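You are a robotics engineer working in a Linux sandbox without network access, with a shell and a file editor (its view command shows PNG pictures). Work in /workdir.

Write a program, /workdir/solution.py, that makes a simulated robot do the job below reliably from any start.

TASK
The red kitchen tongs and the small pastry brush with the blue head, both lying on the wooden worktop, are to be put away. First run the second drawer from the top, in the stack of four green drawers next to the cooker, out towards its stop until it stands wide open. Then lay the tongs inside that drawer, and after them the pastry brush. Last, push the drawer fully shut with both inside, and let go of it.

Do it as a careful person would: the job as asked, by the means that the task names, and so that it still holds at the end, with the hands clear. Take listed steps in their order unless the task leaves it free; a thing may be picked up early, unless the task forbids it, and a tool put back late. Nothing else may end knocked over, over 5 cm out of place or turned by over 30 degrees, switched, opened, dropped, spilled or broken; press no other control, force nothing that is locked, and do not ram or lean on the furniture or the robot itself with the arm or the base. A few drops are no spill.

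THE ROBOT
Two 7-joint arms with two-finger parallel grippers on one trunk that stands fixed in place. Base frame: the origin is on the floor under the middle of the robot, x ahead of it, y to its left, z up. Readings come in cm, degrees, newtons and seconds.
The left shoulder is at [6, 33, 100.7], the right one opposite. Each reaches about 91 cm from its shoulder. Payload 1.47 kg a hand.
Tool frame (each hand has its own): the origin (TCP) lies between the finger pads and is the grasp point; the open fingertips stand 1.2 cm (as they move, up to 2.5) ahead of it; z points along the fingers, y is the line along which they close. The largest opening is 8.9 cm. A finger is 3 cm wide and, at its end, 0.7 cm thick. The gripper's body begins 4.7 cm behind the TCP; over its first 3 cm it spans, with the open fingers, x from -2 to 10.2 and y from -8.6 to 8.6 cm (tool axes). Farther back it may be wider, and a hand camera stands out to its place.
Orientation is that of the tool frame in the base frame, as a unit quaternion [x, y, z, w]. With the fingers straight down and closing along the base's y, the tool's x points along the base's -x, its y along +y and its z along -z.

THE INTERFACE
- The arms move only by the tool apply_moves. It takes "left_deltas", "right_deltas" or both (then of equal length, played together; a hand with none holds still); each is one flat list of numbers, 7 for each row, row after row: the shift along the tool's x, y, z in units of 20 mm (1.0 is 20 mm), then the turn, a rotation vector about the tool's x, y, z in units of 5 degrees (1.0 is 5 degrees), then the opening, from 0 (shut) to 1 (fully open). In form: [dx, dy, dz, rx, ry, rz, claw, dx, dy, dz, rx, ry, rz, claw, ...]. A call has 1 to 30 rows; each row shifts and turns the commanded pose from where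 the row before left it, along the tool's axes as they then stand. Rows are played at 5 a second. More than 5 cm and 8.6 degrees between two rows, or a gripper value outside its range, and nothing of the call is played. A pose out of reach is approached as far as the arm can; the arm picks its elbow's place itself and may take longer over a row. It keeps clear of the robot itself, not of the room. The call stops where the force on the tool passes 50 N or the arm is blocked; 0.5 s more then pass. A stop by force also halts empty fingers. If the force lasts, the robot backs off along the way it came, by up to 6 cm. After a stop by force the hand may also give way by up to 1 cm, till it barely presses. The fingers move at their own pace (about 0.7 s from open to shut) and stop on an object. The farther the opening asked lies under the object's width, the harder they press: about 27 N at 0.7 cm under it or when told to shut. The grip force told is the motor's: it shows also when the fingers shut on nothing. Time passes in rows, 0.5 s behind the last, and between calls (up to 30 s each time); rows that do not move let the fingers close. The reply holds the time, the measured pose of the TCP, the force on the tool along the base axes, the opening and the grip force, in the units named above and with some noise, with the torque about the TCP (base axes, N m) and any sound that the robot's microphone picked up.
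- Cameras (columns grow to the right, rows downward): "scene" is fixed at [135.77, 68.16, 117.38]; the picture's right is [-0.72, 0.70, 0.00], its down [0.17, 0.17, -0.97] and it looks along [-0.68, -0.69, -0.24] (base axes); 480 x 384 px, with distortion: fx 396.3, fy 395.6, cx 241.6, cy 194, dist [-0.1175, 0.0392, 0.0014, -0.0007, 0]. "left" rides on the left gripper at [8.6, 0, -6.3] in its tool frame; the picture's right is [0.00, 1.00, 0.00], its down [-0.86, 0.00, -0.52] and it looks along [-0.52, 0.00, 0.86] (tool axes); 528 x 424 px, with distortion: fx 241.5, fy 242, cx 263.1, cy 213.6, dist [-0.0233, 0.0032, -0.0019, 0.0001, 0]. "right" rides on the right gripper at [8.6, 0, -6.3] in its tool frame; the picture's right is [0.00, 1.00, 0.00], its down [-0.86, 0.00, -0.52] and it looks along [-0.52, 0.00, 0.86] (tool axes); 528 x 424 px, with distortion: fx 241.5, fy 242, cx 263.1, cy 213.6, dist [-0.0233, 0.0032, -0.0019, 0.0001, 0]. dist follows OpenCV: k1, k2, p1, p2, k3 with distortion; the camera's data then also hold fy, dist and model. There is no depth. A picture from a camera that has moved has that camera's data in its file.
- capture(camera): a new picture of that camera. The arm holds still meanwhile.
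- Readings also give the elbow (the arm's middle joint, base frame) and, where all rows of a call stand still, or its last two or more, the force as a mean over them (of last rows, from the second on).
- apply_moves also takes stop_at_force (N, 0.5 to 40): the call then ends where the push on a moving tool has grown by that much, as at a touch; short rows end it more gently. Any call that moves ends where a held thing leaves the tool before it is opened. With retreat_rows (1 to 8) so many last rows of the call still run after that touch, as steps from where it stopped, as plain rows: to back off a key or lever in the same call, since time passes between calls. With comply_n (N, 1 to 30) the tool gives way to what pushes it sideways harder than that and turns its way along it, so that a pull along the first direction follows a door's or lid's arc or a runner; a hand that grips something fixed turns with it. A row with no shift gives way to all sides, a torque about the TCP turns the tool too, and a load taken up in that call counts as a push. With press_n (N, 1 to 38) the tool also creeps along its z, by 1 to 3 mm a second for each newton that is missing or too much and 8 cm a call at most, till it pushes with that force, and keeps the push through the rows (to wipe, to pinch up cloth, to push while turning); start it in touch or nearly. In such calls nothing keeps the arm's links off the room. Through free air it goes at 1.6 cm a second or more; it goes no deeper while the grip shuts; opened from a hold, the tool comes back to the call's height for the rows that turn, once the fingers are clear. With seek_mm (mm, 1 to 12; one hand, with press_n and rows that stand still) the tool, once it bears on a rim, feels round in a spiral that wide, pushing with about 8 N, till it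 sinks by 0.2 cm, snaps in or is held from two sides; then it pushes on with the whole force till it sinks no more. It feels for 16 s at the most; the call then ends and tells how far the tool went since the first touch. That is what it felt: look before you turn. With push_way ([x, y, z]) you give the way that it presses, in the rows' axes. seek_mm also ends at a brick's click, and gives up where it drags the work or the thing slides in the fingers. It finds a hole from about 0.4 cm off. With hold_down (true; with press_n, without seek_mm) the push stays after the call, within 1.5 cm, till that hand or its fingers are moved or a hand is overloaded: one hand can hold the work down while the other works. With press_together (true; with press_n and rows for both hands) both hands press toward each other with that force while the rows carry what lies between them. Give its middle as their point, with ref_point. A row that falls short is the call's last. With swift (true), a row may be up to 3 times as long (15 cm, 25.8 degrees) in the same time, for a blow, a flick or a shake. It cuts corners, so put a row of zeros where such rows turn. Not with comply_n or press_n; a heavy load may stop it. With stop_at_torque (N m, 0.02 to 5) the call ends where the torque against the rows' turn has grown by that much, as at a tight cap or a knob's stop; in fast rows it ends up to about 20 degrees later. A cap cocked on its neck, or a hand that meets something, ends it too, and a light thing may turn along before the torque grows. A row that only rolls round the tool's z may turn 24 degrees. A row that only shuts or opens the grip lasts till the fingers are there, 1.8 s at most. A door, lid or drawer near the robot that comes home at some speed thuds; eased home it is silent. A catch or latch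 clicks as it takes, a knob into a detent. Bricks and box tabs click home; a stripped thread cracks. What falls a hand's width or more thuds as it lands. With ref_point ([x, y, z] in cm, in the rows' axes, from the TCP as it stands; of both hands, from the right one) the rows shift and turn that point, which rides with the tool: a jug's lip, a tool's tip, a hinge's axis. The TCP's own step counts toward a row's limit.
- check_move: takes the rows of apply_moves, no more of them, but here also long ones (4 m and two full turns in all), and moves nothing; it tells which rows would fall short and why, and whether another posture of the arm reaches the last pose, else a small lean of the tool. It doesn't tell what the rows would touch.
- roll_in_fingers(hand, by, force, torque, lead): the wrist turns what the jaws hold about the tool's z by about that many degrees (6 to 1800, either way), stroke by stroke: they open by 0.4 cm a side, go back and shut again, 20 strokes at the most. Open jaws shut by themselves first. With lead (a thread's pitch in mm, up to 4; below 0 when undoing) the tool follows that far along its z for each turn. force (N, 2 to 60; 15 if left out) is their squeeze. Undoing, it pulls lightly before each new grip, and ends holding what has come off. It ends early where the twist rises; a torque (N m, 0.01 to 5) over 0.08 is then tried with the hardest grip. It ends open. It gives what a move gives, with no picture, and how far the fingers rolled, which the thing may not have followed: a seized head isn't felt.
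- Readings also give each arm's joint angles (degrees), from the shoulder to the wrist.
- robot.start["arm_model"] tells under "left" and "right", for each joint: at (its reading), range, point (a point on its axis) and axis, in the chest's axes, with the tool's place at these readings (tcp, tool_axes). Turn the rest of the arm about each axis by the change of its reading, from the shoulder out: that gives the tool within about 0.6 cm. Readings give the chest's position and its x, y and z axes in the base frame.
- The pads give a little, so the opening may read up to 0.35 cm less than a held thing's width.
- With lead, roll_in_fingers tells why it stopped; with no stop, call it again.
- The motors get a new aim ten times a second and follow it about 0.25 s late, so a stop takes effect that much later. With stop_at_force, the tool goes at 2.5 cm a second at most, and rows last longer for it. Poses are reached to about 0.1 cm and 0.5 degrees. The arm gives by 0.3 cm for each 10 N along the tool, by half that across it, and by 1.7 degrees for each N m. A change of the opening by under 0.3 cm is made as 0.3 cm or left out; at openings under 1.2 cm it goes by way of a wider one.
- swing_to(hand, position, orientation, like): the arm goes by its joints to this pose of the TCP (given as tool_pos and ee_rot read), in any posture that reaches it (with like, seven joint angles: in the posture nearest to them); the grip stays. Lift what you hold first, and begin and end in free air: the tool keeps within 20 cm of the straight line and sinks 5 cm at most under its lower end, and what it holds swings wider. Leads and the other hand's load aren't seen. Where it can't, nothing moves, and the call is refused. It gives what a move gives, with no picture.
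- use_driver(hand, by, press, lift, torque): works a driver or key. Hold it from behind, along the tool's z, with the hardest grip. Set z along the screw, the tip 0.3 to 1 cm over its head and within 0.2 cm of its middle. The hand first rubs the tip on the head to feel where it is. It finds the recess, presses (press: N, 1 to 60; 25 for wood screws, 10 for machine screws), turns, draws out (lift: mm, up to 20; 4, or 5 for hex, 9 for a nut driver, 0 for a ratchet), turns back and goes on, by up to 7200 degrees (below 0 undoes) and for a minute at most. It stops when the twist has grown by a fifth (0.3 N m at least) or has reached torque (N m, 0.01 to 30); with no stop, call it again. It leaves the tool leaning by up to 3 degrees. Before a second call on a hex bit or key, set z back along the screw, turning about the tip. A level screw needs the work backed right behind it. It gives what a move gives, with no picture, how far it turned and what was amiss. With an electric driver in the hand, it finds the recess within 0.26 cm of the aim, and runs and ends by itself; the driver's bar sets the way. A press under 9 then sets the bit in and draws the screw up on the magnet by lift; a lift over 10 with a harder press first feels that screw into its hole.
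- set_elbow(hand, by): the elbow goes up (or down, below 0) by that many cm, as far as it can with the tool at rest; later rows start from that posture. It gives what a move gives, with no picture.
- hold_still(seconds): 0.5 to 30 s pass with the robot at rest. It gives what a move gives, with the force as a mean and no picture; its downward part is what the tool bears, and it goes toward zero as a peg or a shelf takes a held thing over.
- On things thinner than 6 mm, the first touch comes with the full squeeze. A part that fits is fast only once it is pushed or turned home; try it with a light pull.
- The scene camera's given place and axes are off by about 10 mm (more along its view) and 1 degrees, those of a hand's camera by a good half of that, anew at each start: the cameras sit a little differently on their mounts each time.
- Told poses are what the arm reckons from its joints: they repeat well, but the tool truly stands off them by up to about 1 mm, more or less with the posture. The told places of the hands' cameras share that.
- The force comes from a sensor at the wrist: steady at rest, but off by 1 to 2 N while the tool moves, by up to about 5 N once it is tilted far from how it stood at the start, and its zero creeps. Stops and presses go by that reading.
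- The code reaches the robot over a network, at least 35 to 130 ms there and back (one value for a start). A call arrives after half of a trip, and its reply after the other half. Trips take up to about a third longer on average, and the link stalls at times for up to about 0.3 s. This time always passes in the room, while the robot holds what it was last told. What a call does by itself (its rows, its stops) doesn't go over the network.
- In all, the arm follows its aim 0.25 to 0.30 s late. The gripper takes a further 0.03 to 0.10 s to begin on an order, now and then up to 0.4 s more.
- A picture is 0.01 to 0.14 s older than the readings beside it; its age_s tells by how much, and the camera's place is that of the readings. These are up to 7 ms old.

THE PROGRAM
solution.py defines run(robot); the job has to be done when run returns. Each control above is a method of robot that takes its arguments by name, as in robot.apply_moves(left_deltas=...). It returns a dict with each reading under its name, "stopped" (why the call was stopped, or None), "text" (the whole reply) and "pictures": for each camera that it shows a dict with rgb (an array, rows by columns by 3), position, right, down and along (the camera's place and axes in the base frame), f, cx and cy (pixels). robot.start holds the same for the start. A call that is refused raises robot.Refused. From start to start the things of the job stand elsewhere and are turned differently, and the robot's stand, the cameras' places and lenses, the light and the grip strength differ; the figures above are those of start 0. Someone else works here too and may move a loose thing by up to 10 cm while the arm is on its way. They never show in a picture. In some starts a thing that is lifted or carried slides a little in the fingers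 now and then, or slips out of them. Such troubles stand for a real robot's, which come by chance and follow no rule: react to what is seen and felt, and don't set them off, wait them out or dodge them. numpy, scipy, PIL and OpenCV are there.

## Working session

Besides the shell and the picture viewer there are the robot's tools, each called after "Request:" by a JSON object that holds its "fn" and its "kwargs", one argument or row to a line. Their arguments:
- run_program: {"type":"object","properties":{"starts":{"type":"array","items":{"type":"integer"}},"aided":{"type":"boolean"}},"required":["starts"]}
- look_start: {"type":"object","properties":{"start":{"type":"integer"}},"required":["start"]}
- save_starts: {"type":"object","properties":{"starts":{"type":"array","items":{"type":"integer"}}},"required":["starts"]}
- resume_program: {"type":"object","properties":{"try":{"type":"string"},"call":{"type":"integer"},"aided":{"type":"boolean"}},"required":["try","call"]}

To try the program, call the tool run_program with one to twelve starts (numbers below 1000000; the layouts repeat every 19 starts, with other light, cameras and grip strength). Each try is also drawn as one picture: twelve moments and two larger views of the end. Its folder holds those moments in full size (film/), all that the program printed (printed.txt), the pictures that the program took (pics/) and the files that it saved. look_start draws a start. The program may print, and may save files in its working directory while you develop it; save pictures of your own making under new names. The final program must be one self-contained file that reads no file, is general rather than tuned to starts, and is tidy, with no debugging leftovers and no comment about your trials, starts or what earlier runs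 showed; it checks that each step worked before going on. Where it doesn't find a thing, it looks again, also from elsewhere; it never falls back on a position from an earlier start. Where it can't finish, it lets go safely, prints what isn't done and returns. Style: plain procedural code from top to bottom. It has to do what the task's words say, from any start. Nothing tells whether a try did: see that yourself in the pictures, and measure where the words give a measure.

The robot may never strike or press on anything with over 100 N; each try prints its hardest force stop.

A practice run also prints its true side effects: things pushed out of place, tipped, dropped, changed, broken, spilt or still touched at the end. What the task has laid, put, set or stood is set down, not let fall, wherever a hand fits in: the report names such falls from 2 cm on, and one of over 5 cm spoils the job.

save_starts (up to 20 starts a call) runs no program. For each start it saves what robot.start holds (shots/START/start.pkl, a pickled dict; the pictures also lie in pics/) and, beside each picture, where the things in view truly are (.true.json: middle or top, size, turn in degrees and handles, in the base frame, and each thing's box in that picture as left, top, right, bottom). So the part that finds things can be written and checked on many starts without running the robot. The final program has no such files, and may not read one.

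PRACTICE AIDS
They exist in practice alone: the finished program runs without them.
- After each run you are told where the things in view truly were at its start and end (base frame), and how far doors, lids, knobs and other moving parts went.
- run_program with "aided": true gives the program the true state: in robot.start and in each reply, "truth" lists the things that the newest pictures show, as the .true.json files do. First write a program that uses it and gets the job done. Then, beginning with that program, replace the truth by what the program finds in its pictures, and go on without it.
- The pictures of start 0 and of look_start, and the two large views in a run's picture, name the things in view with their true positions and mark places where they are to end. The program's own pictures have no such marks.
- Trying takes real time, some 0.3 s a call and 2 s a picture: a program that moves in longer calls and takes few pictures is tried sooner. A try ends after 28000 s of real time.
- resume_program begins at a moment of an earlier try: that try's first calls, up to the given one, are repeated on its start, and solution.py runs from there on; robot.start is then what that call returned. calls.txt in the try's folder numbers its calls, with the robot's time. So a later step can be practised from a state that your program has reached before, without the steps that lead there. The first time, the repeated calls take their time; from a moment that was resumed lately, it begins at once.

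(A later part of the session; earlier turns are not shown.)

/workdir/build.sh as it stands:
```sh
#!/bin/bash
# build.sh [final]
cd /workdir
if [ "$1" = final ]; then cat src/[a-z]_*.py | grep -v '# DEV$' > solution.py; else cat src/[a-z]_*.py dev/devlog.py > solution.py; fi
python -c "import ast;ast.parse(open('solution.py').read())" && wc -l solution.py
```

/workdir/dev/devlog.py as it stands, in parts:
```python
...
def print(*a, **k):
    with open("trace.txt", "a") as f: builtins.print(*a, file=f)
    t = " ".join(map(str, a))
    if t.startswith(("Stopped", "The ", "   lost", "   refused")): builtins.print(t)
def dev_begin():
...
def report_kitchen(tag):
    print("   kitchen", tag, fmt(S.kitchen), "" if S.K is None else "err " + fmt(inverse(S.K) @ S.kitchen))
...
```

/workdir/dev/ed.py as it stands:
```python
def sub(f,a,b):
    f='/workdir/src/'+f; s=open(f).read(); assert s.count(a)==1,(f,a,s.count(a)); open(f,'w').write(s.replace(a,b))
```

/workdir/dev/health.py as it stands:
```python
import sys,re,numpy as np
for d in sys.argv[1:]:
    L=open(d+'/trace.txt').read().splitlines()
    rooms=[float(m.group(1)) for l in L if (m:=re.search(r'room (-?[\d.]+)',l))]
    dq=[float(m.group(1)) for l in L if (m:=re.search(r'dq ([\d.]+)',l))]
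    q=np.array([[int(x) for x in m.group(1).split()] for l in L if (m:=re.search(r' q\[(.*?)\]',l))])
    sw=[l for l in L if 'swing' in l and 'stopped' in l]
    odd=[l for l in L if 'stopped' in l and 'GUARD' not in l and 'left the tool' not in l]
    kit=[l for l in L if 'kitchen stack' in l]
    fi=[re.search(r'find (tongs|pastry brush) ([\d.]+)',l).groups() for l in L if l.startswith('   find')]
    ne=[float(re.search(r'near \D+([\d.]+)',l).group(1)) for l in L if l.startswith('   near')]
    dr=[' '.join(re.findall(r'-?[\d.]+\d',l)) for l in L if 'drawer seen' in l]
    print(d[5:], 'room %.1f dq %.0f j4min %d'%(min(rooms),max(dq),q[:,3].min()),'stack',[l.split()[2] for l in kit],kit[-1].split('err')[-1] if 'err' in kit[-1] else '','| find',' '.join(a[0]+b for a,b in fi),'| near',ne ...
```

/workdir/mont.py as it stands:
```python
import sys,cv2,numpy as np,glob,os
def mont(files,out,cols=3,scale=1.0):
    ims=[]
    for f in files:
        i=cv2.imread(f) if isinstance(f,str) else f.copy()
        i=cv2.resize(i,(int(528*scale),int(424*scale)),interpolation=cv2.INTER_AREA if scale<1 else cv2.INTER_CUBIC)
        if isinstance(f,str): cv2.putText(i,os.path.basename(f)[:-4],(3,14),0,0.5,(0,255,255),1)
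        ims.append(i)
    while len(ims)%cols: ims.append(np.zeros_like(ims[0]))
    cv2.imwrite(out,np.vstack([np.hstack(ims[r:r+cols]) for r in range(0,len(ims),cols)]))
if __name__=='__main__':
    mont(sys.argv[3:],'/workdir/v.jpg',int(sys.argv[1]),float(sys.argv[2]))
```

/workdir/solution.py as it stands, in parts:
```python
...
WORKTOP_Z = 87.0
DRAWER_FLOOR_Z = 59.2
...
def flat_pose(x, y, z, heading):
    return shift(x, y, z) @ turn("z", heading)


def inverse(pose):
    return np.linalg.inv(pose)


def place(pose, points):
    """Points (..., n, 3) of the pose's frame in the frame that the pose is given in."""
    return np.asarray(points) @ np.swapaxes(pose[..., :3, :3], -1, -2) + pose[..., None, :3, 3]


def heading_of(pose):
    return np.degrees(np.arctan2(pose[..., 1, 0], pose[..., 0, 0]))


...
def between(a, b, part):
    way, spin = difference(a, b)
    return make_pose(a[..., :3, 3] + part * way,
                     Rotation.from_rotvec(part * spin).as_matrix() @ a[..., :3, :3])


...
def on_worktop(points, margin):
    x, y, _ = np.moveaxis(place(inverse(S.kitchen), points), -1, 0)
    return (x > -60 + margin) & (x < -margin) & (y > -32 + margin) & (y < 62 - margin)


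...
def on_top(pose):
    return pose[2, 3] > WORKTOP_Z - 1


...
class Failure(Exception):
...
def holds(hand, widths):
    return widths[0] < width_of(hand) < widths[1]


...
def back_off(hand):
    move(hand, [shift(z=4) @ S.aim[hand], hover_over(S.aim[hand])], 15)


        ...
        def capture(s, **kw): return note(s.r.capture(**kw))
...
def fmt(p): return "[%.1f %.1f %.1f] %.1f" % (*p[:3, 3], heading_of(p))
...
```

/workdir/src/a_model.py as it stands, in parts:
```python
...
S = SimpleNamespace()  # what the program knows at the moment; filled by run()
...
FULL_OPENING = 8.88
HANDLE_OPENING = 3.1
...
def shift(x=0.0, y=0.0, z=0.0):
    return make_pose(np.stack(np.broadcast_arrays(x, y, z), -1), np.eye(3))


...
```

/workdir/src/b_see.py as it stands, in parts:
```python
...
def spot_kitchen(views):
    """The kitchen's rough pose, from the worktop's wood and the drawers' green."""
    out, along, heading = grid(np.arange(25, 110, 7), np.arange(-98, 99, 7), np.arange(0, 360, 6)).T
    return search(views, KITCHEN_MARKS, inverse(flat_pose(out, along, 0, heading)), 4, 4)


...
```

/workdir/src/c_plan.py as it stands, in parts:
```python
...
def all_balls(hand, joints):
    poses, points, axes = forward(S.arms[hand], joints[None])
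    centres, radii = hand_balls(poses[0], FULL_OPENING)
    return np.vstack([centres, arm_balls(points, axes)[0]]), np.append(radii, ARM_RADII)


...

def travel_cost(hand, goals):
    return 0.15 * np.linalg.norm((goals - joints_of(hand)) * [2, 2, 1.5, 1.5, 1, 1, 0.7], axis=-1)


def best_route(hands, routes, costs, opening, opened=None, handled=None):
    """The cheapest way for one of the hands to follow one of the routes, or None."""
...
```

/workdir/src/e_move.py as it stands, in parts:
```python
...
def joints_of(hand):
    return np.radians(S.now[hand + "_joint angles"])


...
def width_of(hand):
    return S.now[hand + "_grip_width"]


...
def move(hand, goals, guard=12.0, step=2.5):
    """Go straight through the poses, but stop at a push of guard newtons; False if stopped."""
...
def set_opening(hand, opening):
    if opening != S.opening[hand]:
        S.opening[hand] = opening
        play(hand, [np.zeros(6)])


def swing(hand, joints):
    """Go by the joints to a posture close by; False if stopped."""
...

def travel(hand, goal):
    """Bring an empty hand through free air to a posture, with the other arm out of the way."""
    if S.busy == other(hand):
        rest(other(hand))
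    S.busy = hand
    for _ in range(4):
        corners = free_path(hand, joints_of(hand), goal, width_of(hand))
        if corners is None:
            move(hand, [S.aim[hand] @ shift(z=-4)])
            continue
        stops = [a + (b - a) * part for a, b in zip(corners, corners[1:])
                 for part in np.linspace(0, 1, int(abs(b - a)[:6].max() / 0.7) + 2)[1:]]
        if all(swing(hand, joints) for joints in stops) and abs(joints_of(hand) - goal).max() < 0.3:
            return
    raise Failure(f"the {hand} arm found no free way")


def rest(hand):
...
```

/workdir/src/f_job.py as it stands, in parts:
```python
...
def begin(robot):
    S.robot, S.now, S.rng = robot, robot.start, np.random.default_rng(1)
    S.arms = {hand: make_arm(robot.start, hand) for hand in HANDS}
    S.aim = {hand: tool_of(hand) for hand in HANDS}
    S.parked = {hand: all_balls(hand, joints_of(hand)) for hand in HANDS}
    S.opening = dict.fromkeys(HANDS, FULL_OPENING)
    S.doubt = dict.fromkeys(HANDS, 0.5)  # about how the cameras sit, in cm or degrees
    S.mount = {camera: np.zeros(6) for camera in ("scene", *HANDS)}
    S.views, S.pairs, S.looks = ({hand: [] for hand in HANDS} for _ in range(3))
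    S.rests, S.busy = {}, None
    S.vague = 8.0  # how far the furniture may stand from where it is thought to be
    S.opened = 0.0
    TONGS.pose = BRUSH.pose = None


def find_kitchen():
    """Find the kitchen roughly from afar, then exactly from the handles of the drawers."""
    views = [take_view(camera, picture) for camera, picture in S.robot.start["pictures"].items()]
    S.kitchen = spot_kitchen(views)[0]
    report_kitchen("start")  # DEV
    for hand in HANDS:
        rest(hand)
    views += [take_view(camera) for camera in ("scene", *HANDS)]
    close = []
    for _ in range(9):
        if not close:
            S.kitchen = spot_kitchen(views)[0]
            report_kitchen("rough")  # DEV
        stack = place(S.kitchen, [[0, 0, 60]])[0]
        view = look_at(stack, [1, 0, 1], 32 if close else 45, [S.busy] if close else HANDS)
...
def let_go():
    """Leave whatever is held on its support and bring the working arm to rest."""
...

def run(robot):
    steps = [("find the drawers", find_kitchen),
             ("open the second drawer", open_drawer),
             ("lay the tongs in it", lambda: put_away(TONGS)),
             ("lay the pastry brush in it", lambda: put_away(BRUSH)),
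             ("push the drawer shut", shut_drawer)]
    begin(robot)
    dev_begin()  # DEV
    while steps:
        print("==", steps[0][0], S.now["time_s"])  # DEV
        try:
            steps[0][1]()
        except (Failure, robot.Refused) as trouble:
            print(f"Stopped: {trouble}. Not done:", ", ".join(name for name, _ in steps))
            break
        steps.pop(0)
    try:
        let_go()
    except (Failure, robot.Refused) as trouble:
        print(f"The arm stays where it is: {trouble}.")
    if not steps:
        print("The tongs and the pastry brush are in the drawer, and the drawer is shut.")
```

```bash
cd /workdir && for s in 391 396; do echo == $s; grep -B3 -E "slipped|^   job" runs/017_start$s/trace.txt | grep -E "slipped|job|play" | sed -E 's/q\[[^]]*\]//' | cut -c1-200; done
```

```text
== 391
   job left cost 2.7 at 0,0 tilt 13 roll 10 skew 2 open 7.4 spare 0.58 -> [20.0 6.3 59.2] -166.6
       120.6/203/12 l play K[-24.5  -6.4  90.4]  F[3.  0.2 2.5] w 1.27 g 27.7 room 13.1 
       122.6/206/12 l play K[-24.6  -6.5  93.8]  F[ 0.5  0.1 -1.2] w 1.27 g 27.5 room 10.6 
       127.5/216/12 l play K[-13.2  -6.8  93.8]  F[0.5 0.5 0.2] w 0.0 g 22.3 room 14.0 stopped in row 6 (left hand): the held thing left the tool; the commanded pose is now the measured one
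The tongs slipped out of the fingers; looking where it lies.
       140.5/236/12 l play K[-15.3  -8.5 105.1]  F[ 0.4  0.2 -0.1] w 8.87 g 0.1 room 6.5 
   job left cost 2.2 at 0,0 tilt 7 roll -7 skew 2 open 7.3 spare 0.68 -> [21.0 4.5 59.2] -161.1
   job left cost 4.7 at 6,0 tilt 41 roll 1 skew 8 open 7.5 spare 0.52 -> [15.9 -6.6 59.2] 4.2
       226.6/385/17 l play K[-19.6  11.3  89.9]  F[ 0.7 -0.   0. ] w 7.49 g 0.0 room 9.9 
       228.3/388/17 l play K[-19.6  11.2  89.9]  F[-0.8 -0.1  1.7] w 3.8 g 28.3 room 9.8 
       229.7/391/17 l play K[-19.6  11.2  92.4]  F[1.  0.1 0.1] w 0.0 g 13.5 room 12.4 stopped in row 2 (left hand): the held thing left the tool; the commanded pose is now the measured one
The pastry brush slipped out of the fingers; looking where it lies.
       239.9/404/17 l play K[-21.6  11.2 104.5]  F[0.9 0.3 0.1] w 8.87 g 0.1 room 12.8 
   job left cost 4.3 at 6,0 tilt 42 roll -1 skew 4 open 7.2 spare 0.47 -> [15.9 -7.8 59.2] 9.7
       259.6/437/20 l play K[-19.4  11.1  93.3]  F[ 0.6  0.2 -0.5] w 3.72 g 27.3 room 13.4 
       278.6/474/20 l play K[23.3 -6.5 93.2]  F[ 0.7  0.1 -0.1] w 3.69 g 28.1 room 13.0 
       290.3/497/20 l play K[23.3 -6.3 64.9]  F[0.8 0.2 0.3] w 1.04 g 2.8 room 10.5 stopped in row 12 (left hand): the held thing left the tool; the commanded pose is now the measured one
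The pastry brush slipped out of the fingers; looking where it lies.
== 396
        78.0/136/6 l play K[ -6.1  -0.9 104.9]  F[-0.2  0.1  0. ] w 8.88 g 0.1 room 16.5 
   job right cost 2.4 at 0,0 tilt 15 roll -2 skew 1 open 7.4 spare 0.87 -> [21.0 -3.3 59.2] -175.2
   job right cost 1.4 at 6,0 tilt 4 roll -1 skew 0 open 6.6 spare 0.46 -> [21.8 5.3 59.2] 8.5
       169.7/287/11 r play K[-12.   42.7  89.6]  F[0.1 1.1 0.1] w 3.6 g 27.5 room 14.9 
       171.7/291/11 r play K[-12.   42.7  93.1]  F[ 0.3  0.7 -0.3] w 3.44 g 1.5 room 17.2 
       172.3/292/11 r play K[-11.9  42.5  93.1]  F[ 0.1  0.5 -0.3] w 0.0 g 21.3 room 17.3 stopped in row 1 (right hand): the held thing left the tool; the commanded pose is now the measured one
The pastry brush slipped out of the fingers; looking where it lies.
       183.5/307/11 r play K[-13.1  41.7 106.8]  F[ 0.3  0.4 -0.4] w 8.88 g 0.1 room 20.1 
   job right cost 1.5 at 6,0 tilt 1 roll -0 skew 1 open 6.6 spare 0.49 -> [21.4 5.3 59.2] 11.8
       209.2/353/13 r play K[-15.4  41.4 106.3]  F[-0.2  0.9 -0.4] w 8.88 g 0.1 room 17.8 
   job right cost 1.3 at 6,0 tilt 1 roll 0 skew 1 open 6.7 spare 0.48 -> [23.0 6.0 59.2] 5.4
       227.4/391/14 r play K[-10.5  48.1  93. ]  F[ 0.1  0.6 -0.6] w 3.64 g 27.8 room 18.0 
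       255.6/450/14 r play K[28.7  6.3 93. ]  F[ 0.1  0.7 -0.7] w 3.6 g 27.8 room 20.3 
       259.8/458/14 r play K[28.8  6.3 83.6]  F[ 0.   1.1 -0.5] w 0.0 g 16.8 room 19.2 stopped in row 4 (right hand): the held thing left the tool; the commanded pose is now the measured one
The pastry brush slipped out of the fingers; looking where it lies.
```

```bash
cd /workdir && for s in 391 394 7611; do ls runs/016_start$s/pics/*.png | tail -13 | head -12 | awk 'NR%2==0'; done > /tmp/l; python mont.py 6 0.47 $(cat /tmp/l)
```

```text
(no output)
```

View /workdir/v.jpg

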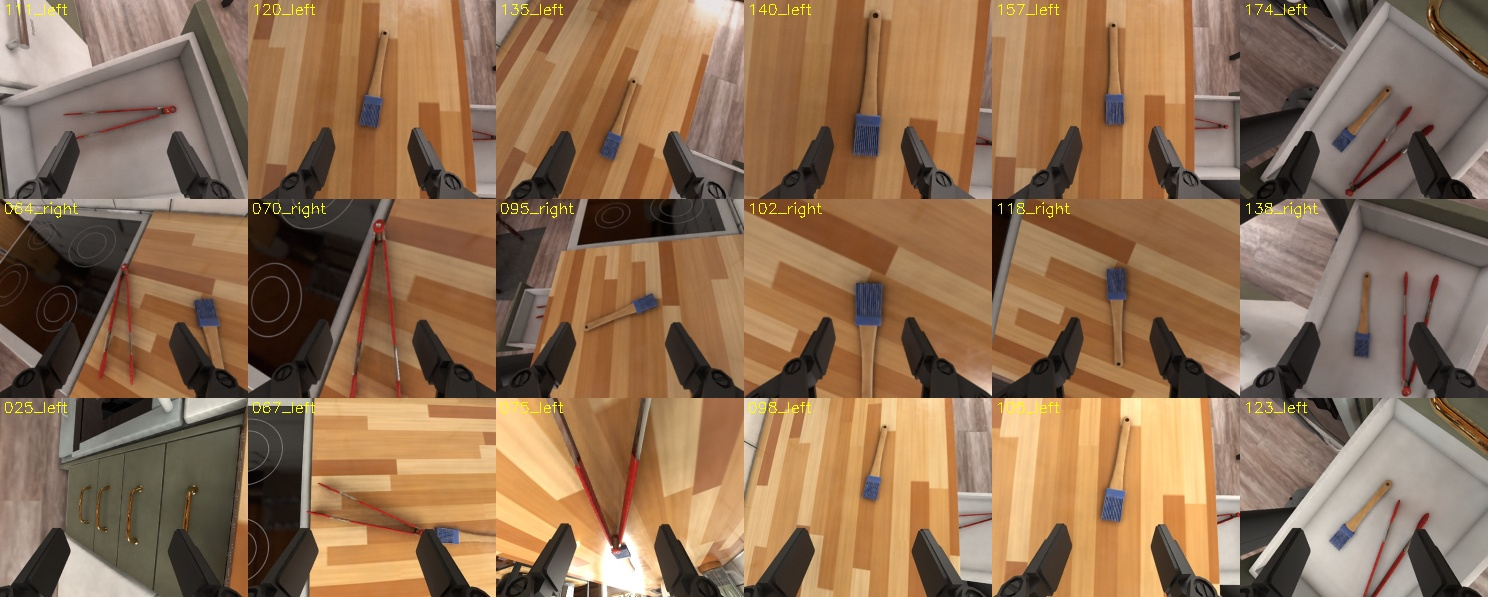

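```bash
cd /workdir && cat > /tmp/e.py <<'EOF'
exec(open('/workdir/dev/ed.py').read())
sub('e_move.py', '''        if all(swing(hand, joints) for joints in stops) and abs(joints_of(hand) - goal).max() < 0.3:
            return
''', '''        if all(swing(hand, joints) for joints in stops) and stands_like(hand, goal):
            return
''')
sub('e_move.py', '''def travel(hand, goal):''', '''def stands_like(hand, joints):
    """Whether every part of the arm is near its place in that posture."""
    offsets = all_balls(hand, joints_of(hand))[0] - all_balls(hand, joints)[0]
    print("      off posture by", np.linalg.norm(offsets, axis=1).max().round(1))  # DEV
    return np.linalg.norm(offsets, axis=1).max() < 6


def travel(hand, goal):''')
sub('c_plan.py', '''def travel_cost(hand, goals):
    return 0.15 * np.linalg.norm((goals - joints_of(hand)) * [2, 2, 1.5, 1.5, 1, 1, 0.7], axis=-1)
''', '''def travel_cost(hand, goals):
    """Grows with the way, and where the upright upper arm leaves the shoulder's turn open."""
    way = np.linalg.norm((goals - joints_of(hand)) * [2, 2, 1.5, 1.5, 1, 1, 0.7], axis=-1)
    return 0.15 * way + 1.0 * (abs(goals[..., 1]) < 0.12)
''')
s=open('/workdir/src/f_job.py').read()
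i=s.index('    while steps:\n')
s=s[:i]+'''    for _ in range(3):
        try:
            while steps:
                print("==", steps[0][0], S.now["time_s"])  # DEV
                steps[0][1]()
                steps.pop(0)
        except (Failure, robot.Refused) as trouble:
            print(f"Could not {steps[0][0]}: {trouble}.")
        try:
            let_go()
        except (Failure, robot.Refused) as trouble:
            print(f"The arm stays where it is: {trouble}.")
        if not steps:
            print("The tongs and the pastry brush are in the drawer, and the drawer is shut.")
            return
    print("Not done:", ", ".join(name for name, _ in steps))
'''
open('/workdir/src/f_job.py','w').write(s)
sub('f_job.py','''def run(robot):
''','''def run(robot):
    """Do the steps in their order; after a setback, clear the hands and take that step up again."""
''')
d=open('/workdir/dev/devlog.py').read().replace('("Stopped", "The ",','("Could", "Not ", "The ",'); open('/workdir/dev/devlog.py','w').write(d)
EOF
python /tmp/e.py && ./build.sh && tail -45 src/f_job.py
```

```text
1363 solution.py
            continue
        report_job(job)  # DEV
        if pick_up(job, thing) and not carry(job, thing):
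            see_drawer()
            find_thing(other_thing(thing))
    raise Failure(f"the {thing.name} could not be laid in the drawer")


def let_go():
    """Leave whatever is held on its support and bring the working arm to rest."""
    hand = S.busy
    if hand is None:
        return
    if S.opening[hand] == 0:
        move(hand, [shift(z=-35) @ S.aim[hand]], 5)
        set_opening(hand, HANDLE_OPENING)
        move(hand, [S.aim[hand] @ shift(z=-5)])
    rest(hand)


def run(robot):
    """Do the steps in their order; after a setback, clear the hands and take that step up again."""
    steps = [("find the drawers", find_kitchen),
             ("open the second drawer", open_drawer),
             ("lay the tongs in it", lambda: put_away(TONGS)),
             ("lay the pastry brush in it", lambda: put_away(BRUSH)),
             ("push the drawer shut", shut_drawer)]
    begin(robot)
    dev_begin()  # DEV
    for _ in range(3):
        try:
            while steps:
                print("==", steps[0][0], S.now["time_s"])  # DEV
                steps[0][1]()
                steps.pop(0)
        except (Failure, robot.Refused) as trouble:
            print(f"Could not {steps[0][0]}: {trouble}.")
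        try:
            let_go()
        except (Failure, robot.Refused) as trouble:
            print(f"The arm stays where it is: {trouble}.")
        if not steps:
            print("The tongs and the pastry brush are in the drawer, and the drawer is shut.")
            return
    print("Not done:", ", ".join(name for name, _ in steps))
```

```bash
cd /workdir && cat > /tmp/e.py <<'EOF'
exec(open('/workdir/dev/ed.py').read())
sub('f_job.py', '''    S.vague = 8.0  # how far the furniture may stand from where it is thought to be
''', '')
sub('f_job.py', '''    S.kitchen = spot_kitchen(views)[0]
    report_kitchen("start")  # DEV
''', '''    S.kitchen = spot_kitchen(views)[0]
    S.vague = 8.0  # how far the furniture may stand from where it is thought to be
    report_kitchen("start")  # DEV
''')
sub('f_job.py', '''        set_opening(hand, HANDLE_OPENING)
        move(hand, [S.aim[hand] @ shift(z=-5)])
    rest(hand)''', '''        set_opening(hand, min(width_of(hand) + 3, FULL_OPENING))
        move(hand, [S.aim[hand] @ shift(z=-5)])
    rest(hand)''')
EOF
python /tmp/e.py && ./build.sh
```

```text
1363 solution.py
```

Request:
{"fn": "run_program", "kwargs": {
  "starts": [1004,2023,3037,4046,5070,6083,7099,8117],
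  "aided": true
}}

```text
start 1004: the program ran to its end; ended at 312 s after 132 calls; force stops 0; side effects: none; picture: runs/019_start1004/film.png
truly, at the start (base frame, cm): second left kitchen unit drawer middle [85.4, -25.3, 61.0], slid to 0.0 (shut 0.0, open 45.5); tongs middle [80.2, -19.8, 88.5], turned -18.0 degrees; pastry brush middle [51.9, -50.8, 87.6], turned 146.0 degrees; dishwasher program dial middle [45.4, -33.1, 75.1], turned to 0.0 degrees (shut 0.0, open 240.0); dishwasher power button middle [53.1, -26.6, 74.5], slid to -0.0 (shut 0.0, open 0.2)
truly, at the end (base frame, cm): second left kitchen unit drawer middle [85.4, -25.3, 61.0], slid to -0.0 (shut 0.0, open 45.5); lemon middle [46.3, -72.4, 94.7], turned 169.0 degrees; clementine middle [43.6, -71.7, 89.8], turned 135.0 degrees; clementine middle [49.2, -72.7, 89.7], turned 136.0 degrees; fruit bowl middle [46.0, -75.7, 90.9], turned 135.0 degrees; pepper middle [46.2, -79.5, 91.2], turned 164.0 degrees; banana middle [53.0, -76.9, 94.2], turned 175.0 degrees; dishwasher program dial middle [45.4, -33.1, 75.1], turned to 0.0 degrees (shut 0.0, open 240.0)
truly, parts that move: second left kitchen unit drawer slides from 0 (shut) to 455 (open) mm: 0 at the start, 0 to 455 on the way, -0 at the end; dishwasher program dial turns from 0 (shut) to 240 (open) degrees: 0 at the start, 0 to 0 on the way, 0 at the end; dishwasher power button slides from 0 (shut) to 2 (open) mm: -0 at the start, -0 to -0 on the way, -0 at the end; dishwasher start button slides from 0 (shut) to 2 (open) mm: -0 at the start, -0 to -0 on the way, -0 at the end; cooker front right knob turns from 180 (shut) to 0 (open) degrees: 180 at the start, 180 to 180 on the way, 180 at the end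; cooker back right knob turns from 180 (shut) to 0 (open) degrees: 180 at the start, 180 to 180 on the way, 180 at the end; top left kitchen unit drawer slides from 0 (shut) to 455 (open) mm: 0 at the start, 0 to 0 on the way, 0 at the end; third left kitchen unit drawer slides from 0 (shut) to 455 (open) mm: 0 at the start, 0 to 0 on the way, 0 at the end
The tongs and the pastry brush are in the drawer, and the drawer is shut.

start 2023: the program ran to its end; ended at 316 s after 142 calls; force stops 0; side effects: none; picture: runs/019_start2023/film.png
truly, at the start (base frame, cm): second left kitchen unit drawer middle [85.4, -25.3, 61.0], slid to 0.0 (shut 0.0, open 45.5); tongs middle [82.1, -11.9, 88.5], turned -7.0 degrees; pastry brush middle [54.8, -39.4, 87.6], turned 14.0 degrees; dishwasher program dial middle [45.4, -33.1, 75.1], turned to 0.0 degrees (shut 0.0, open 240.0); dishwasher power button middle [53.1, -26.6, 74.5], slid to -0.0 (shut 0.0, open 0.2)
truly, at the end (base frame, cm): second left kitchen unit drawer middle [85.4, -25.3, 61.0], slid to 0.0 (shut 0.0, open 45.5); lemon middle [46.3, -72.4, 94.7], turned 169.0 degrees; clementine middle [43.6, -71.7, 89.8], turned 135.0 degrees; dishwasher start button middle [28.3, -51.4, 74.5], slid to -0.0 (shut 0.0, open 0.2); clementine middle [49.2, -72.7, 89.7], turned 136.0 degrees; fruit bowl middle [46.0, -75.7, 90.9], turned 135.0 degrees; pepper middle [46.2, -79.5, 91.2], turned 164.0 degrees; banana middle [53.0, -76.9, 94.2], turned 175.0 degrees; dishwasher program dial middle [45.4, -33.1, 75.1], turned to 0.0 degrees (shut 0.0, open 240.0)
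truly, parts that move: second left kitchen unit drawer slides from 0 (shut) to 455 (open) mm: 0 at the start, 0 to 455 on the way, 0 at the end; dishwasher program dial turns from 0 (shut) to 240 (open) degrees: 0 at the start, 0 to 0 on the way, 0 at the end; dishwasher power button slides from 0 (shut) to 2 (open) mm: -0 at the start, -0 to -0 on the way, -0 at the end; dishwasher start button slides from 0 (shut) to 2 (open) mm: -0 at the start, -0 to -0 on the way, -0 at the end; cooker front right knob turns from 180 (shut) to 0 (open) degrees: 180 at the start, 180 to 180 on the way, 180 at the end; cooker back right knob turns from 180 (shut) to 0 (open) degrees: 180 at the start, 180 to 180 on the way, 180 at the end; top left kitchen unit drawer slides from 0 (shut) to 455 (open) mm: 0 at the start, 0 to 0 on the way, 0 at the end; oven temperature knob turns from 0 (shut) to 260 (open) degrees: -0 at the start, -0 to -0 on the way, -0 at the end
The tongs and the pastry brush are in the drawer, and the drawer is shut.

start 3037: the program ran to its end; ended at 284 s after 124 calls; force stops 0; side effects: none; picture: runs/019_start3037/film.png
truly, at the start (base frame, cm): second left kitchen unit drawer middle [85.4, -25.3, 61.0], slid to 0.0 (shut 0.0, open 45.5); tongs middle [80.2, -19.8, 88.5], turned -18.0 degrees; pastry brush middle [51.9, -50.8, 87.6], turned 146.0 degrees; dishwasher program dial middle [45.4, -33.1, 75.1], turned to 0.0 degrees (shut 0.0, open 240.0); dishwasher power button middle [53.1, -26.6, 74.5], slid to -0.0 (shut 0.0, open 0.2)
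truly, at the end (base frame, cm): second left kitchen unit drawer middle [85.4, -25.3, 61.0], slid to 0.0 (shut 0.0, open 45.5); lemon middle [46.3, -72.4, 94.7], turned 169.0 degrees; clementine middle [43.6, -71.7, 89.8], turned 135.0 degrees; clementine middle [49.2, -72.7, 89.7], turned 136.0 degrees; fruit bowl middle [46.0, -75.7, 90.9], turned 135.0 degrees; pepper middle [46.2, -79.5, 91.2], turned 164.0 degrees; banana middle [53.0, -76.9, 94.2], turned 175.0 degrees; dishwasher program dial middle [45.4, -33.1, 75.1], turned to 0.0 degrees (shut 0.0, open 240.0)
truly, parts that move: second left kitchen unit drawer slides from 0 (shut) to 455 (open) mm: 0 at the start, 0 to 455 on the way, 0 at the end; dishwasher program dial turns from 0 (shut) to 240 (open) degrees: 0 at the start, 0 to 0 on the way, 0 at the end; dishwasher power button slides from 0 (shut) to 2 (open) mm: -0 at the start, -0 to -0 on the way, -0 at the end; dishwasher start button slides from 0 (shut) to 2 (open) mm: -0 at the start, -0 to -0 on the way, -0 at the end; cooker front right knob turns from 180 (shut) to 0 (open) degrees: 180 at the start, 180 to 180 on the way, 180 at the end; cooker back right knob turns from 180 (shut) to 0 (open) degrees: 180 at the start, 180 to 180 on the way, 180 at the end; top left kitchen unit drawer slides from 0 (shut) to 455 (open) mm: 0 at the start, 0 to 0 on the way, 0 at the end; oven temperature knob turns from 0 (shut) to 260 (open) degrees: -0 at the start, -0 to -0 on the way, -0 at the end
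The tongs slipped out of the fingers; looking where it lies.
The pastry brush slipped out of the fingers; looking where it lies.
The tongs and the pastry brush are in the drawer, and the drawer is shut.

start 4046: the program ran to its end; ended at 286 s after 120 calls; force stops 0; side effects: none; picture: runs/019_start4046/film.png
truly, at the start (base frame, cm): second left kitchen unit drawer middle [88.9, -28.8, 61.0], slid to 0.0 (shut 0.0, open 45.5); tongs middle [83.8, -27.5, 88.5], turned -13.0 degrees; pastry brush middle [66.9, -43.3, 87.6], turned -47.0 degrees
truly, at the end (base frame, cm): second left kitchen unit drawer middle [88.9, -28.8, 61.0], slid to -0.0 (shut 0.0, open 45.5); dishwasher start button middle [31.9, -54.9, 74.5], slid to -0.0 (shut 0.0, open 0.2); lemon middle [49.9, -75.9, 94.7], turned 169.0 degrees; clementine middle [47.1, -75.2, 89.8], turned 135.0 degrees; dishwasher program dial middle [48.9, -36.6, 75.1], turned to 0.0 degrees (shut 0.0, open 240.0); clementine middle [52.8, -76.2, 89.7], turned 136.0 degrees; fruit bowl middle [49.5, -79.2, 90.9], turned 135.0 degrees
truly, parts that move: second left kitchen unit drawer slides from 0 (shut) to 455 (open) mm: 0 at the start, 0 to 455 on the way, -0 at the end; dishwasher start button slides from 0 (shut) to 2 (open) mm: -0 at the start, -0 to -0 on the way, -0 at the end; dishwasher program dial turns from 0 (shut) to 240 (open) degrees: 0 at the start, 0 to 0 on the way, 0 at the end; dishwasher power button slides from 0 (shut) to 2 (open) mm: -0 at the start, -0 to -0 on the way, -0 at the end; cooker front right knob turns from 180 (shut) to 0 (open) degrees: 180 at the start, 180 to 180 on the way, 180 at the end; cooker back right knob turns from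 180 (shut) to 0 (open) degrees: 180 at the start, 180 to 180 on the way, 180 at the end; top left kitchen unit drawer slides from 0 (shut) to 455 (open) mm: 0 at the start, 0 to 0 on the way, 0 at the end; third left kitchen unit drawer slides from 0 (shut) to 455 (open) mm: 0 at the start, 0 to 0 on the way, 0 at the end
The tongs slipped out of the fingers; looking where it lies.
The pastry brush slipped out of the fingers; looking where it lies.
The tongs and the pastry brush are in the drawer, and the drawer is shut.

start 5070: the program ran to its end; ended at 298 s after 123 calls; force stops 0; side effects: none; picture: runs/019_start5070/film.png
truly, at the start (base frame, cm): second left kitchen unit drawer middle [85.4, -25.3, 61.0], slid to 0.0 (shut 0.0, open 45.5); tongs middle [80.2, -19.8, 88.5], turned -18.0 degrees; pastry brush middle [51.9, -50.8, 87.6], turned 146.0 degrees
truly, at the end (base frame, cm): second left kitchen unit drawer middle [85.4, -25.3, 61.0], slid to 0.0 (shut 0.0, open 45.5); lemon middle [46.3, -72.4, 94.7], turned 169.0 degrees; clementine middle [43.6, -71.7, 89.8], turned 135.0 degrees; clementine middle [49.2, -72.7, 89.7], turned 136.0 degrees; fruit bowl middle [46.0, -75.7, 90.9], turned 135.0 degrees; pepper middle [46.2, -79.5, 91.2], turned 164.0 degrees; banana middle [53.0, -76.9, 94.2], turned 175.0 degrees; dishwasher program dial middle [45.4, -33.1, 75.1], turned to 0.0 degrees (shut 0.0, open 240.0)
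truly, parts that move: second left kitchen unit drawer slides from 0 (shut) to 455 (open) mm: 0 at the start, 0 to 455 on the way, 0 at the end; dishwasher start button slides from 0 (shut) to 2 (open) mm: -0 at the start, -0 to -0 on the way, -0 at the end; dishwasher program dial turns from 0 (shut) to 240 (open) degrees: 0 at the start, 0 to 0 on the way, 0 at the end; cooker front right knob turns from 180 (shut) to 0 (open) degrees: 180 at the start, 180 to 180 on the way, 180 at the end; dishwasher power button slides from 0 (shut) to 2 (open) mm: -0 at the start, -0 to -0 on the way, -0 at the end; top left kitchen unit drawer slides from 0 (shut) to 455 (open) mm: 0 at the start, 0 to 0 on the way, 0 at the end; cooker back right knob turns from 180 (shut) to 0 (open) degrees: 180 at the start, 180 to 180 on the way, 180 at the end; third left kitchen unit drawer slides from 0 (shut) to 455 (open) mm: 0 at the start, 0 to 0 on the way, 0 at the end
The pastry brush slipped out of the fingers; looking where it lies.
The tongs and the pastry brush are in the drawer, and the drawer is shut.

start 6083: the program ran to its end; ended at 321 s after 142 calls; force stops 0; side effects: none; picture: runs/019_start6083/film.png
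truly, at the start (base frame, cm): second left kitchen unit drawer middle [85.4, -25.3, 61.0], slid to 0.0 (shut 0.0, open 45.5); tongs middle [79.0, -41.7, 88.5], turned 137.0 degrees; pastry brush middle [57.5, -45.0, 87.6], turned 140.0 degrees; dishwasher program dial middle [45.4, -33.1, 75.1], turned to 0.0 degrees (shut 0.0, open 240.0); dishwasher power button middle [53.1, -26.6, 74.5], slid to -0.0 (shut 0.0, open 0.2); dishwasher start button middle [28.3, -51.4, 74.5], slid to -0.0 (shut 0.0, open 0.2)
truly, at the end (base frame, cm): second left kitchen unit drawer middle [85.4, -25.3, 61.0], slid to 0.0 (shut 0.0, open 45.5); lemon middle [46.3, -72.4, 94.7], turned 169.0 degrees; clementine middle [43.6, -71.7, 89.8], turned 135.0 degrees; clementine middle [49.2, -72.7, 89.7], turned 136.0 degrees; fruit bowl middle [46.0, -75.7, 90.9], turned 135.0 degrees; pepper middle [46.2, -79.5, 91.2], turned 164.0 degrees; banana middle [53.0, -76.9, 94.2], turned 175.0 degrees; dishwasher program dial middle [45.4, -33.1, 75.1], turned to 0.0 degrees (shut 0.0, open 240.0)
truly, parts that move: second left kitchen unit drawer slides from 0 (shut) to 455 (open) mm: 0 at the start, 0 to 455 on the way, 0 at the end; dishwasher program dial turns from 0 (shut) to 240 (open) degrees: 0 at the start, 0 to 0 on the way, 0 at the end; dishwasher power button slides from 0 (shut) to 2 (open) mm: -0 at the start, -0 to -0 on the way, -0 at the end; dishwasher start button slides from 0 (shut) to 2 (open) mm: -0 at the start, -0 to -0 on the way, -0 at the end; cooker front right knob turns from 180 (shut) to 0 (open) degrees: 180 at the start, 180 to 180 on the way, 180 at the end; top left kitchen unit drawer slides from 0 (shut) to 455 (open) mm: 0 at the start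, 0 to 0 on the way, 0 at the end; cooker back right knob turns from 180 (shut) to 0 (open) degrees: 180 at the start, 180 to 180 on the way, 180 at the end; third left kitchen unit drawer slides from 0 (shut) to 455 (open) mm: 0 at the start, 0 to 0 on the way, 0 at the end
The tongs and the pastry brush are in the drawer, and the drawer is shut.

start 7099: the program ran to its end; ended at 341 s after 149 calls; force stops 0; side effects: none; picture: runs/019_start7099/film.png
truly, at the start (base frame, cm): second left kitchen unit drawer middle [85.4, -25.3, 61.0], slid to 0.0 (shut 0.0, open 45.5); tongs middle [71.8, -17.7, 88.2], turned -80.0 degrees; pastry brush middle [75.0, -52.2, 87.6], turned -53.0 degrees; dishwasher program dial middle [45.4, -33.1, 75.1], turned to 0.0 degrees (shut 0.0, open 240.0); dishwasher power button middle [53.1, -26.6, 74.5], slid to -0.0 (shut 0.0, open 0.2)
truly, at the end (base frame, cm): second left kitchen unit drawer middle [85.4, -25.3, 61.0], slid to -0.0 (shut 0.0, open 45.5); lemon middle [46.3, -72.4, 94.7], turned 169.0 degrees; clementine middle [43.6, -71.7, 89.8], turned 135.0 degrees; clementine middle [49.2, -72.7, 89.7], turned 136.0 degrees; fruit bowl middle [46.0, -75.7, 90.9], turned 135.0 degrees; pepper middle [46.2, -79.5, 91.2], turned 164.0 degrees; banana middle [53.0, -76.9, 94.2], turned 175.0 degrees; dishwasher program dial middle [45.4, -33.1, 75.1], turned to 0.0 degrees (shut 0.0, open 240.0)
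truly, parts that move: second left kitchen unit drawer slides from 0 (shut) to 455 (open) mm: 0 at the start, 0 to 455 on the way, -0 at the end; dishwasher program dial turns from 0 (shut) to 240 (open) degrees: 0 at the start, 0 to 0 on the way, 0 at the end; dishwasher power button slides from 0 (shut) to 2 (open) mm: -0 at the start, -0 to -0 on the way, -0 at the end; dishwasher start button slides from 0 (shut) to 2 (open) mm: -0 at the start, -0 to -0 on the way, -0 at the end; top left kitchen unit drawer slides from 0 (shut) to 455 (open) mm: 0 at the start, 0 to 0 on the way, 0 at the end; cooker front right knob turns from 180 (shut) to 0 (open) degrees: 180 at the start, 180 to 180 on the way, 180 at the end; cooker back right knob turns from 180 (shut) to 0 (open) degrees: 180 at the start, 180 to 180 on the way, 180 at the end; third left kitchen unit drawer slides from 0 (shut) to 455 (open) mm: 0 at the start, 0 to 0 on the way, 0 at the end
The pastry brush slipped out of the fingers; looking where it lies.
The tongs and the pastry brush are in the drawer, and the drawer is shut.

start 8117: the program ran to its end; ended at 408 s after 167 calls; force stops 0; side effects: none; picture: runs/019_start8117/film.png
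truly, at the start (base frame, cm): second left kitchen unit drawer middle [42.5, -78.2, 61.0], slid to 0.0 (shut 0.0, open 45.5); tongs middle [56.1, -91.8, 88.5], turned -69.0 degrees; pastry brush middle [14.7, -88.7, 87.6], turned -130.0 degrees; lemon middle [-18.4, -83.9, 94.7], turned 124.0 degrees; banana middle [-16.9, -91.9, 94.2], turned 130.0 degrees; fruit bowl middle [-21.0, -86.0, 90.9], turned 90.0 degrees; coffee press lid middle [-17.0, -102.5, 104.6], turned 90.0 degrees; dishwasher program dial middle [8.7, -55.5, 75.1], turned to 0.0 degrees (shut 0.0, open 240.0); coffee press plunger middle [-17.0, -102.5, 93.6], slid to 12.5 (shut 0.0, open 12.5); coffee press middle [-17.0, -105.1, 95.8], turned 90.0 degrees
truly, at the end (base frame, cm): second left kitchen unit drawer middle [42.5, -78.2, 61.0], slid to 0.0 (shut 0.0, open 45.5); dishwasher program dial middle [8.7, -55.5, 75.1], turned to 0.0 degrees (shut 0.0, open 240.0)
truly, parts that move: second left kitchen unit drawer slides from 0 (shut) to 455 (open) mm: 0 at the start, 0 to 455 on the way, 0 at the end; dishwasher program dial turns from 0 (shut) to 240 (open) degrees: 0 at the start, 0 to 0 on the way, 0 at the end; coffee press plunger slides from 0 (shut) to 125 (open) mm: 125 at the start, 125 to 125 on the way, 125 at the end; cooker front right knob turns from 180 (shut) to 0 (open) degrees: 180 at the start, 180 to 180 on the way, 180 at the end; top left kitchen unit drawer slides from 0 (shut) to 455 (open) mm: 0 at the start, 0 to 0 on the way, 0 at the end; cooker back right knob turns from 180 (shut) to 0 (open) degrees: 180 at the start, 180 to 180 on the way, 180 at the end; dishwasher power button slides from 0 (shut) to 2 (open) mm: -0 at the start, -0 to -0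 on the way, -0 at the end; third left kitchen unit drawer slides from 0 (shut) to 455 (open) mm: 0 at the start, 0 to 0 on the way, 0 at the end
The tongs slipped out of the fingers; looking where it lies.
The tongs slipped out of the fingers; looking where it lies.
The pastry brush slipped out of the fingers; looking where it lies.
The pastry brush slipped out of the fingers; looking where it lies.
The tongs and the pastry brush are in the drawer, and the drawer is shut.
```

```bash
cd /workdir && grep -h "off posture" runs/019_*/trace.txt | awk '{print $4}' | sort -n | awk '{a[NR]=$1}END{print NR,a[int(NR/2)],a[int(NR*0.9)],a[int(NR*0.98)],a[NR]}'; for d in runs/019_*; do echo == $d; grep -B2 -E "slipped" $d/trace.txt | grep -E "play" | sed -E 's/q\[[^]]*\]//; s/stopped in row.*/LEFT/' | cut -c1-120; done; python dev/health.py runs/019_* | cut -c1-60
```

```text
158 0.2 0.6 0.8 0.9
== runs/019_start1004
== runs/019_start2023
== runs/019_start3037
       148.7/298/10 r play K[21.2 -4.6 72.5]  F[ 0.1  0.3 -1.1] w 1.28 g 26.3 room 14.9 
       151.7/306/10 r play K[21.2 -4.5 66. ]  F[-0.1  0.4  0.1] w 0.0 g 21.4 room 13.3 LEFT
       186.0/363/13 r play K[-12.   43.1  93. ]  F[-0.2  0.1 -0.6] w 3.61 g 26.4 room 17.9 
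       211.9/421/13 r play K[27.1  4.5 92.9]  F[-0.1  0.1  0. ] w 0.0 g 21.7 room 19.6 LEFT
== runs/019_start4046
        96.0/189/8 r play K[-17.9   5.7  93.6]  F[ 0.4 -0.4 -1.5] w 1.23 g 26.5 room 16.6 
        97.4/192/8 r play K[-16.1   5.5  93.5]  F[ 0.1 -0.7 -0.4] w 0.0 g 22.8 room 17.0 LEFT
       219.8/422/12 r play K[12.6  6.4 93.3]  F[ 0.1 -0.2 -0.6] w 3.63 g 28.1 room 19.8 
       224.3/433/12 r play K[12.5  6.4 83.3]  F[ 0.1 -0.4 -0.5] w 0.0 g 21.4 room 18.8 LEFT
== runs/019_start5070
       211.9/418/13 r play K[19.3 -1.  93.2]  F[-0.5  0.1 -0.4] w 3.59 g 25.5 room 18.1 
       225.9/450/13 r play K[28.5 -6.1 69.9]  F[-0.4 -0.   0.4] w 0.0 g 20.9 room 12.3 LEFT
== runs/019_start6083
== runs/019_start7099
       196.6/385/15 r play K[-46.9  27.2  93.3]  F[-0.2  0.2 -0.1] w 3.6 g 27.2 room 14.9 
       200.2/392/15 r play K[-40.   23.6  93.3]  F[-0.4  0.1  0.5] w 0.0 g 15.7 room 16.0 LEFT
== runs/019_start8117
        93.7/187/8 r play K[-35.6 -11.   90.2]  F[-0.6 -0.4  0. ] w 1.29 g 23.1 room 15.4 
        96.2/192/8 r play K[-35.6 -11.   93.7]  F[-0.1  0.1 -0.1] w 0.0 g 19.9 room 14.5 LEFT
       171.9/332/12 r play K[22.5 -3.  93.9]  F[-0.4  0.1 -1.5] w 1.23 g 24.6 room 21.2 
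       182.0/354/12 r play K[22.5 -2.9 69.8]  F[-0.4 -0.1 -0.4] w 0.0 g 20.0 room 19.2 LEFT
       228.9/431/14 r play K[-38.7  31.8  93.2]  F[-0.4 -0.1 -1.2] w 3.63 g 24.9 room 10.5 
       232.1/438/14 r play K[-33.1  28.9  93.2]  F[-0.3 -0.3 -0.1] w 0.0 g 19.4 room 14.8 LEFT
       267.0/511/17 r play K[-34.2  29.5  93.2]  F[-0.2 -0.5 -1.1] w 3.6 g 24.8 room 14.6 
       268.9/515/17 r play K[-31.2  27.9  93.3]  F[-0.1 -0.3 -0.2] w 0.0 g 16.6 room 15.8 LEFT
019_start1004 room 5.2 dq 16 j4min 50 stack ['1.17', '1.28',
019_start2023 room 5.9 dq 4 j4min 46 stack ['1.20', '1.21', 
019_start3037 room 7.3 dq 15 j4min 42 stack ['1.38', '1.42',
019_start4046 room 2.1 dq 2 j4min 48 stack ['1.20', '1.21', 
019_start5070 room 7.7 dq 10 j4min 57 stack ['1.37', '1.27',
019_start6083 room 6.4 dq 5 j4min 55 stack ['1.13', '1.19', 
019_start7099 room 7.7 dq 7 j4min 47 stack ['1.44', '1.34', 
019_start8117 room 4.3 dq 15 j4min 43 stack ['1.40', '1.23',
```

```bash
cd /workdir && cat dev/exp1.py | head -40; ls dev
```

```text
def run(robot):
    begin(robot); dev_begin()
    S.kitchen = S.K; S.vague = 0
    for h in HANDS: rest(h)
    def true_pose(thing):
        t = S.true[thing.name]
        return flat_pose(*t["handles"][0][:2], 87., t["yaw"]) @ shift(1.75) if thing is TONGS else flat_pose(*t["centre"][:2], 87., t["yaw"])
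    for T in (TONGS, BRUSH): T.pose = true_pose(T)
    k = int(round(robot.start["left_tool_pos"][0]*100)) 
    rng = np.random.default_rng(k)
    params = [(6, 5, 0, 0.3), (6, 5, 0, 0.5), (6, 5, 0, 0.7), (6, 25, 0, 0.4), (6, 45, 0, 0.0), (6, 45, 0, 0.3), (6, 5, 8, 0.0), (8, 5, 0, 0.3), (8, 30, 0, 0.3), (5.1, 5, 0, 0.3), (5.1, 30, 0, 0.3)]
    thing = BRUSH; hands = HANDS
    for x, pitch, roll, gap in params:
        thing.pose = true_pose(thing)
        opening = 6.4 if x > 5 else 5.1; shut = 3.4 if x > 5 else 2.0
        opts = []
        for sg in (1, -1):
            for flip in (0, 180):
                lean = turn("x", roll) @ turn("y", sg * pitch) @ DOWN @ turn("z", flip)
                lean = shift(*(-2 * lean[:3, 2] * [1, 1, 0])) @ lean
                depths = -place(lean, fingertips(np.linspace(opening, shut, 5)))[..., 2].min(-1)
                height = depths.max() + gap
                opts.append(thing.pose @ flat_pose(x, 0, height, 0) @ lean)
        spare = height - depths[0]; g = np.array(opts)
        way = best_route(hands, make_routes([shift(z=6) @ g, g], [2]), dict.fromkeys(HANDS, np.zeros(4)), opening, handled=thing)
        if way is None: builtins.print("noway", x, pitch); continue
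        hand = way.hand; hands = [hand]; grasp = way.route[-1]
        if apart(S.aim[hand], way.route[0])[1] < 70 and S.busy == hand: move(hand, [way.route[0]])
        else:
            if S.busy: move(hand, [shift(z=5) @ S.aim[hand]])
            travel(hand, way.track[0])
        set_opening(hand, opening)
        move(hand, [shift(z=1) @ grasp], 5, 2.5); move(hand, [shift(z=-spare - 0.4) @ grasp], 4, 0.15)
        zt = S.aim[hand][2, 3]
        move(hand, [shift(z=spare) @ S.aim[hand]], 20); at = S.aim[hand]
        set_opening(hand, 0.0)
        w0, dz, fz = width_of(hand), tool_of(hand)[2, 3] - at[2, 3], force_on(hand)[2]
        move(hand, [shift(z=2) @ at], 15); w1 = width_of(hand); S.robot.capture(camera=hand); tl = S.true[thing.name]['tilt'], S.true[thing.name]['centre'][2]
        move(hand, [shift(z=0.1) @ at], 5, 0.5); w2 = width_of(hand)
base.py
cam.py
col.py
devlog.py
ed.py
ends.py
ex1.py
ex2.py
ex3.py
exp1.py
exp2.py
health.py
kin.py
lost.py
off.py
t1.py
t10.py
t11.py
t12.py
t13.py
t14.py
t15.py
t2.py
t3.py
t4.py
t5.py
t6.py
t7.py
t8.py
t9.py
```

```bash
cd /workdir && cat > dev/exp3.py <<'EOF'

real_carry = carry
dropped = set()
def carry(job, thing):
    if thing.name in dropped or on_top(job.target): return real_carry(job, thing)
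    dropped.add(thing.name)
    hand, route, taken_at = job.hand, job.route, S.aim[job.hand]
    rng = np.random.default_rng(int(abs(taken_at[:3, 3]).sum() * 1e4))
    want = rng.uniform(0.3, 7)
    fine = [between(a, b, p) for a, b in zip(route, route[1:]) for p in np.arange(0, 1, 0.1)]
    xs = np.array([(inverse(S.kitchen) @ p @ inverse(job.after))[0, 3] for p in fine])
    n = int(np.argmax(xs > want))
    move(hand, [shift(z=route[0, 2, 3] - taken_at[2, 3]) @ taken_at], 15)
    if holds(hand, job.widths): move(hand, [*route[1:n // 10 + 1], fine[n]])
    last = S.aim[hand] @ inverse(job.after)
    set_opening(hand, FULL_OPENING)
    level = WORKTOP_Z if on_worktop(last[None, :3, 3], 0)[0] else DRAWER_FLOOR_Z
    thing.pose = flat_pose(*last[:2, 3], level, heading_of(last))
    back_off(hand)
    S.robot.capture(camera="scene"); S.robot.capture(camera=hand); t = S.true[thing.name]
    builtins.print("TEST drop", thing.name, fmt(inverse(S.kitchen) @ last), "->", place(inverse(S.kitchen), [t["centre"]])[0], "tilt", t.get("tilt"))
    return True
EOF
./build.sh && cat dev/exp3.py >> solution.py
```

```text
1363 solution.py
```

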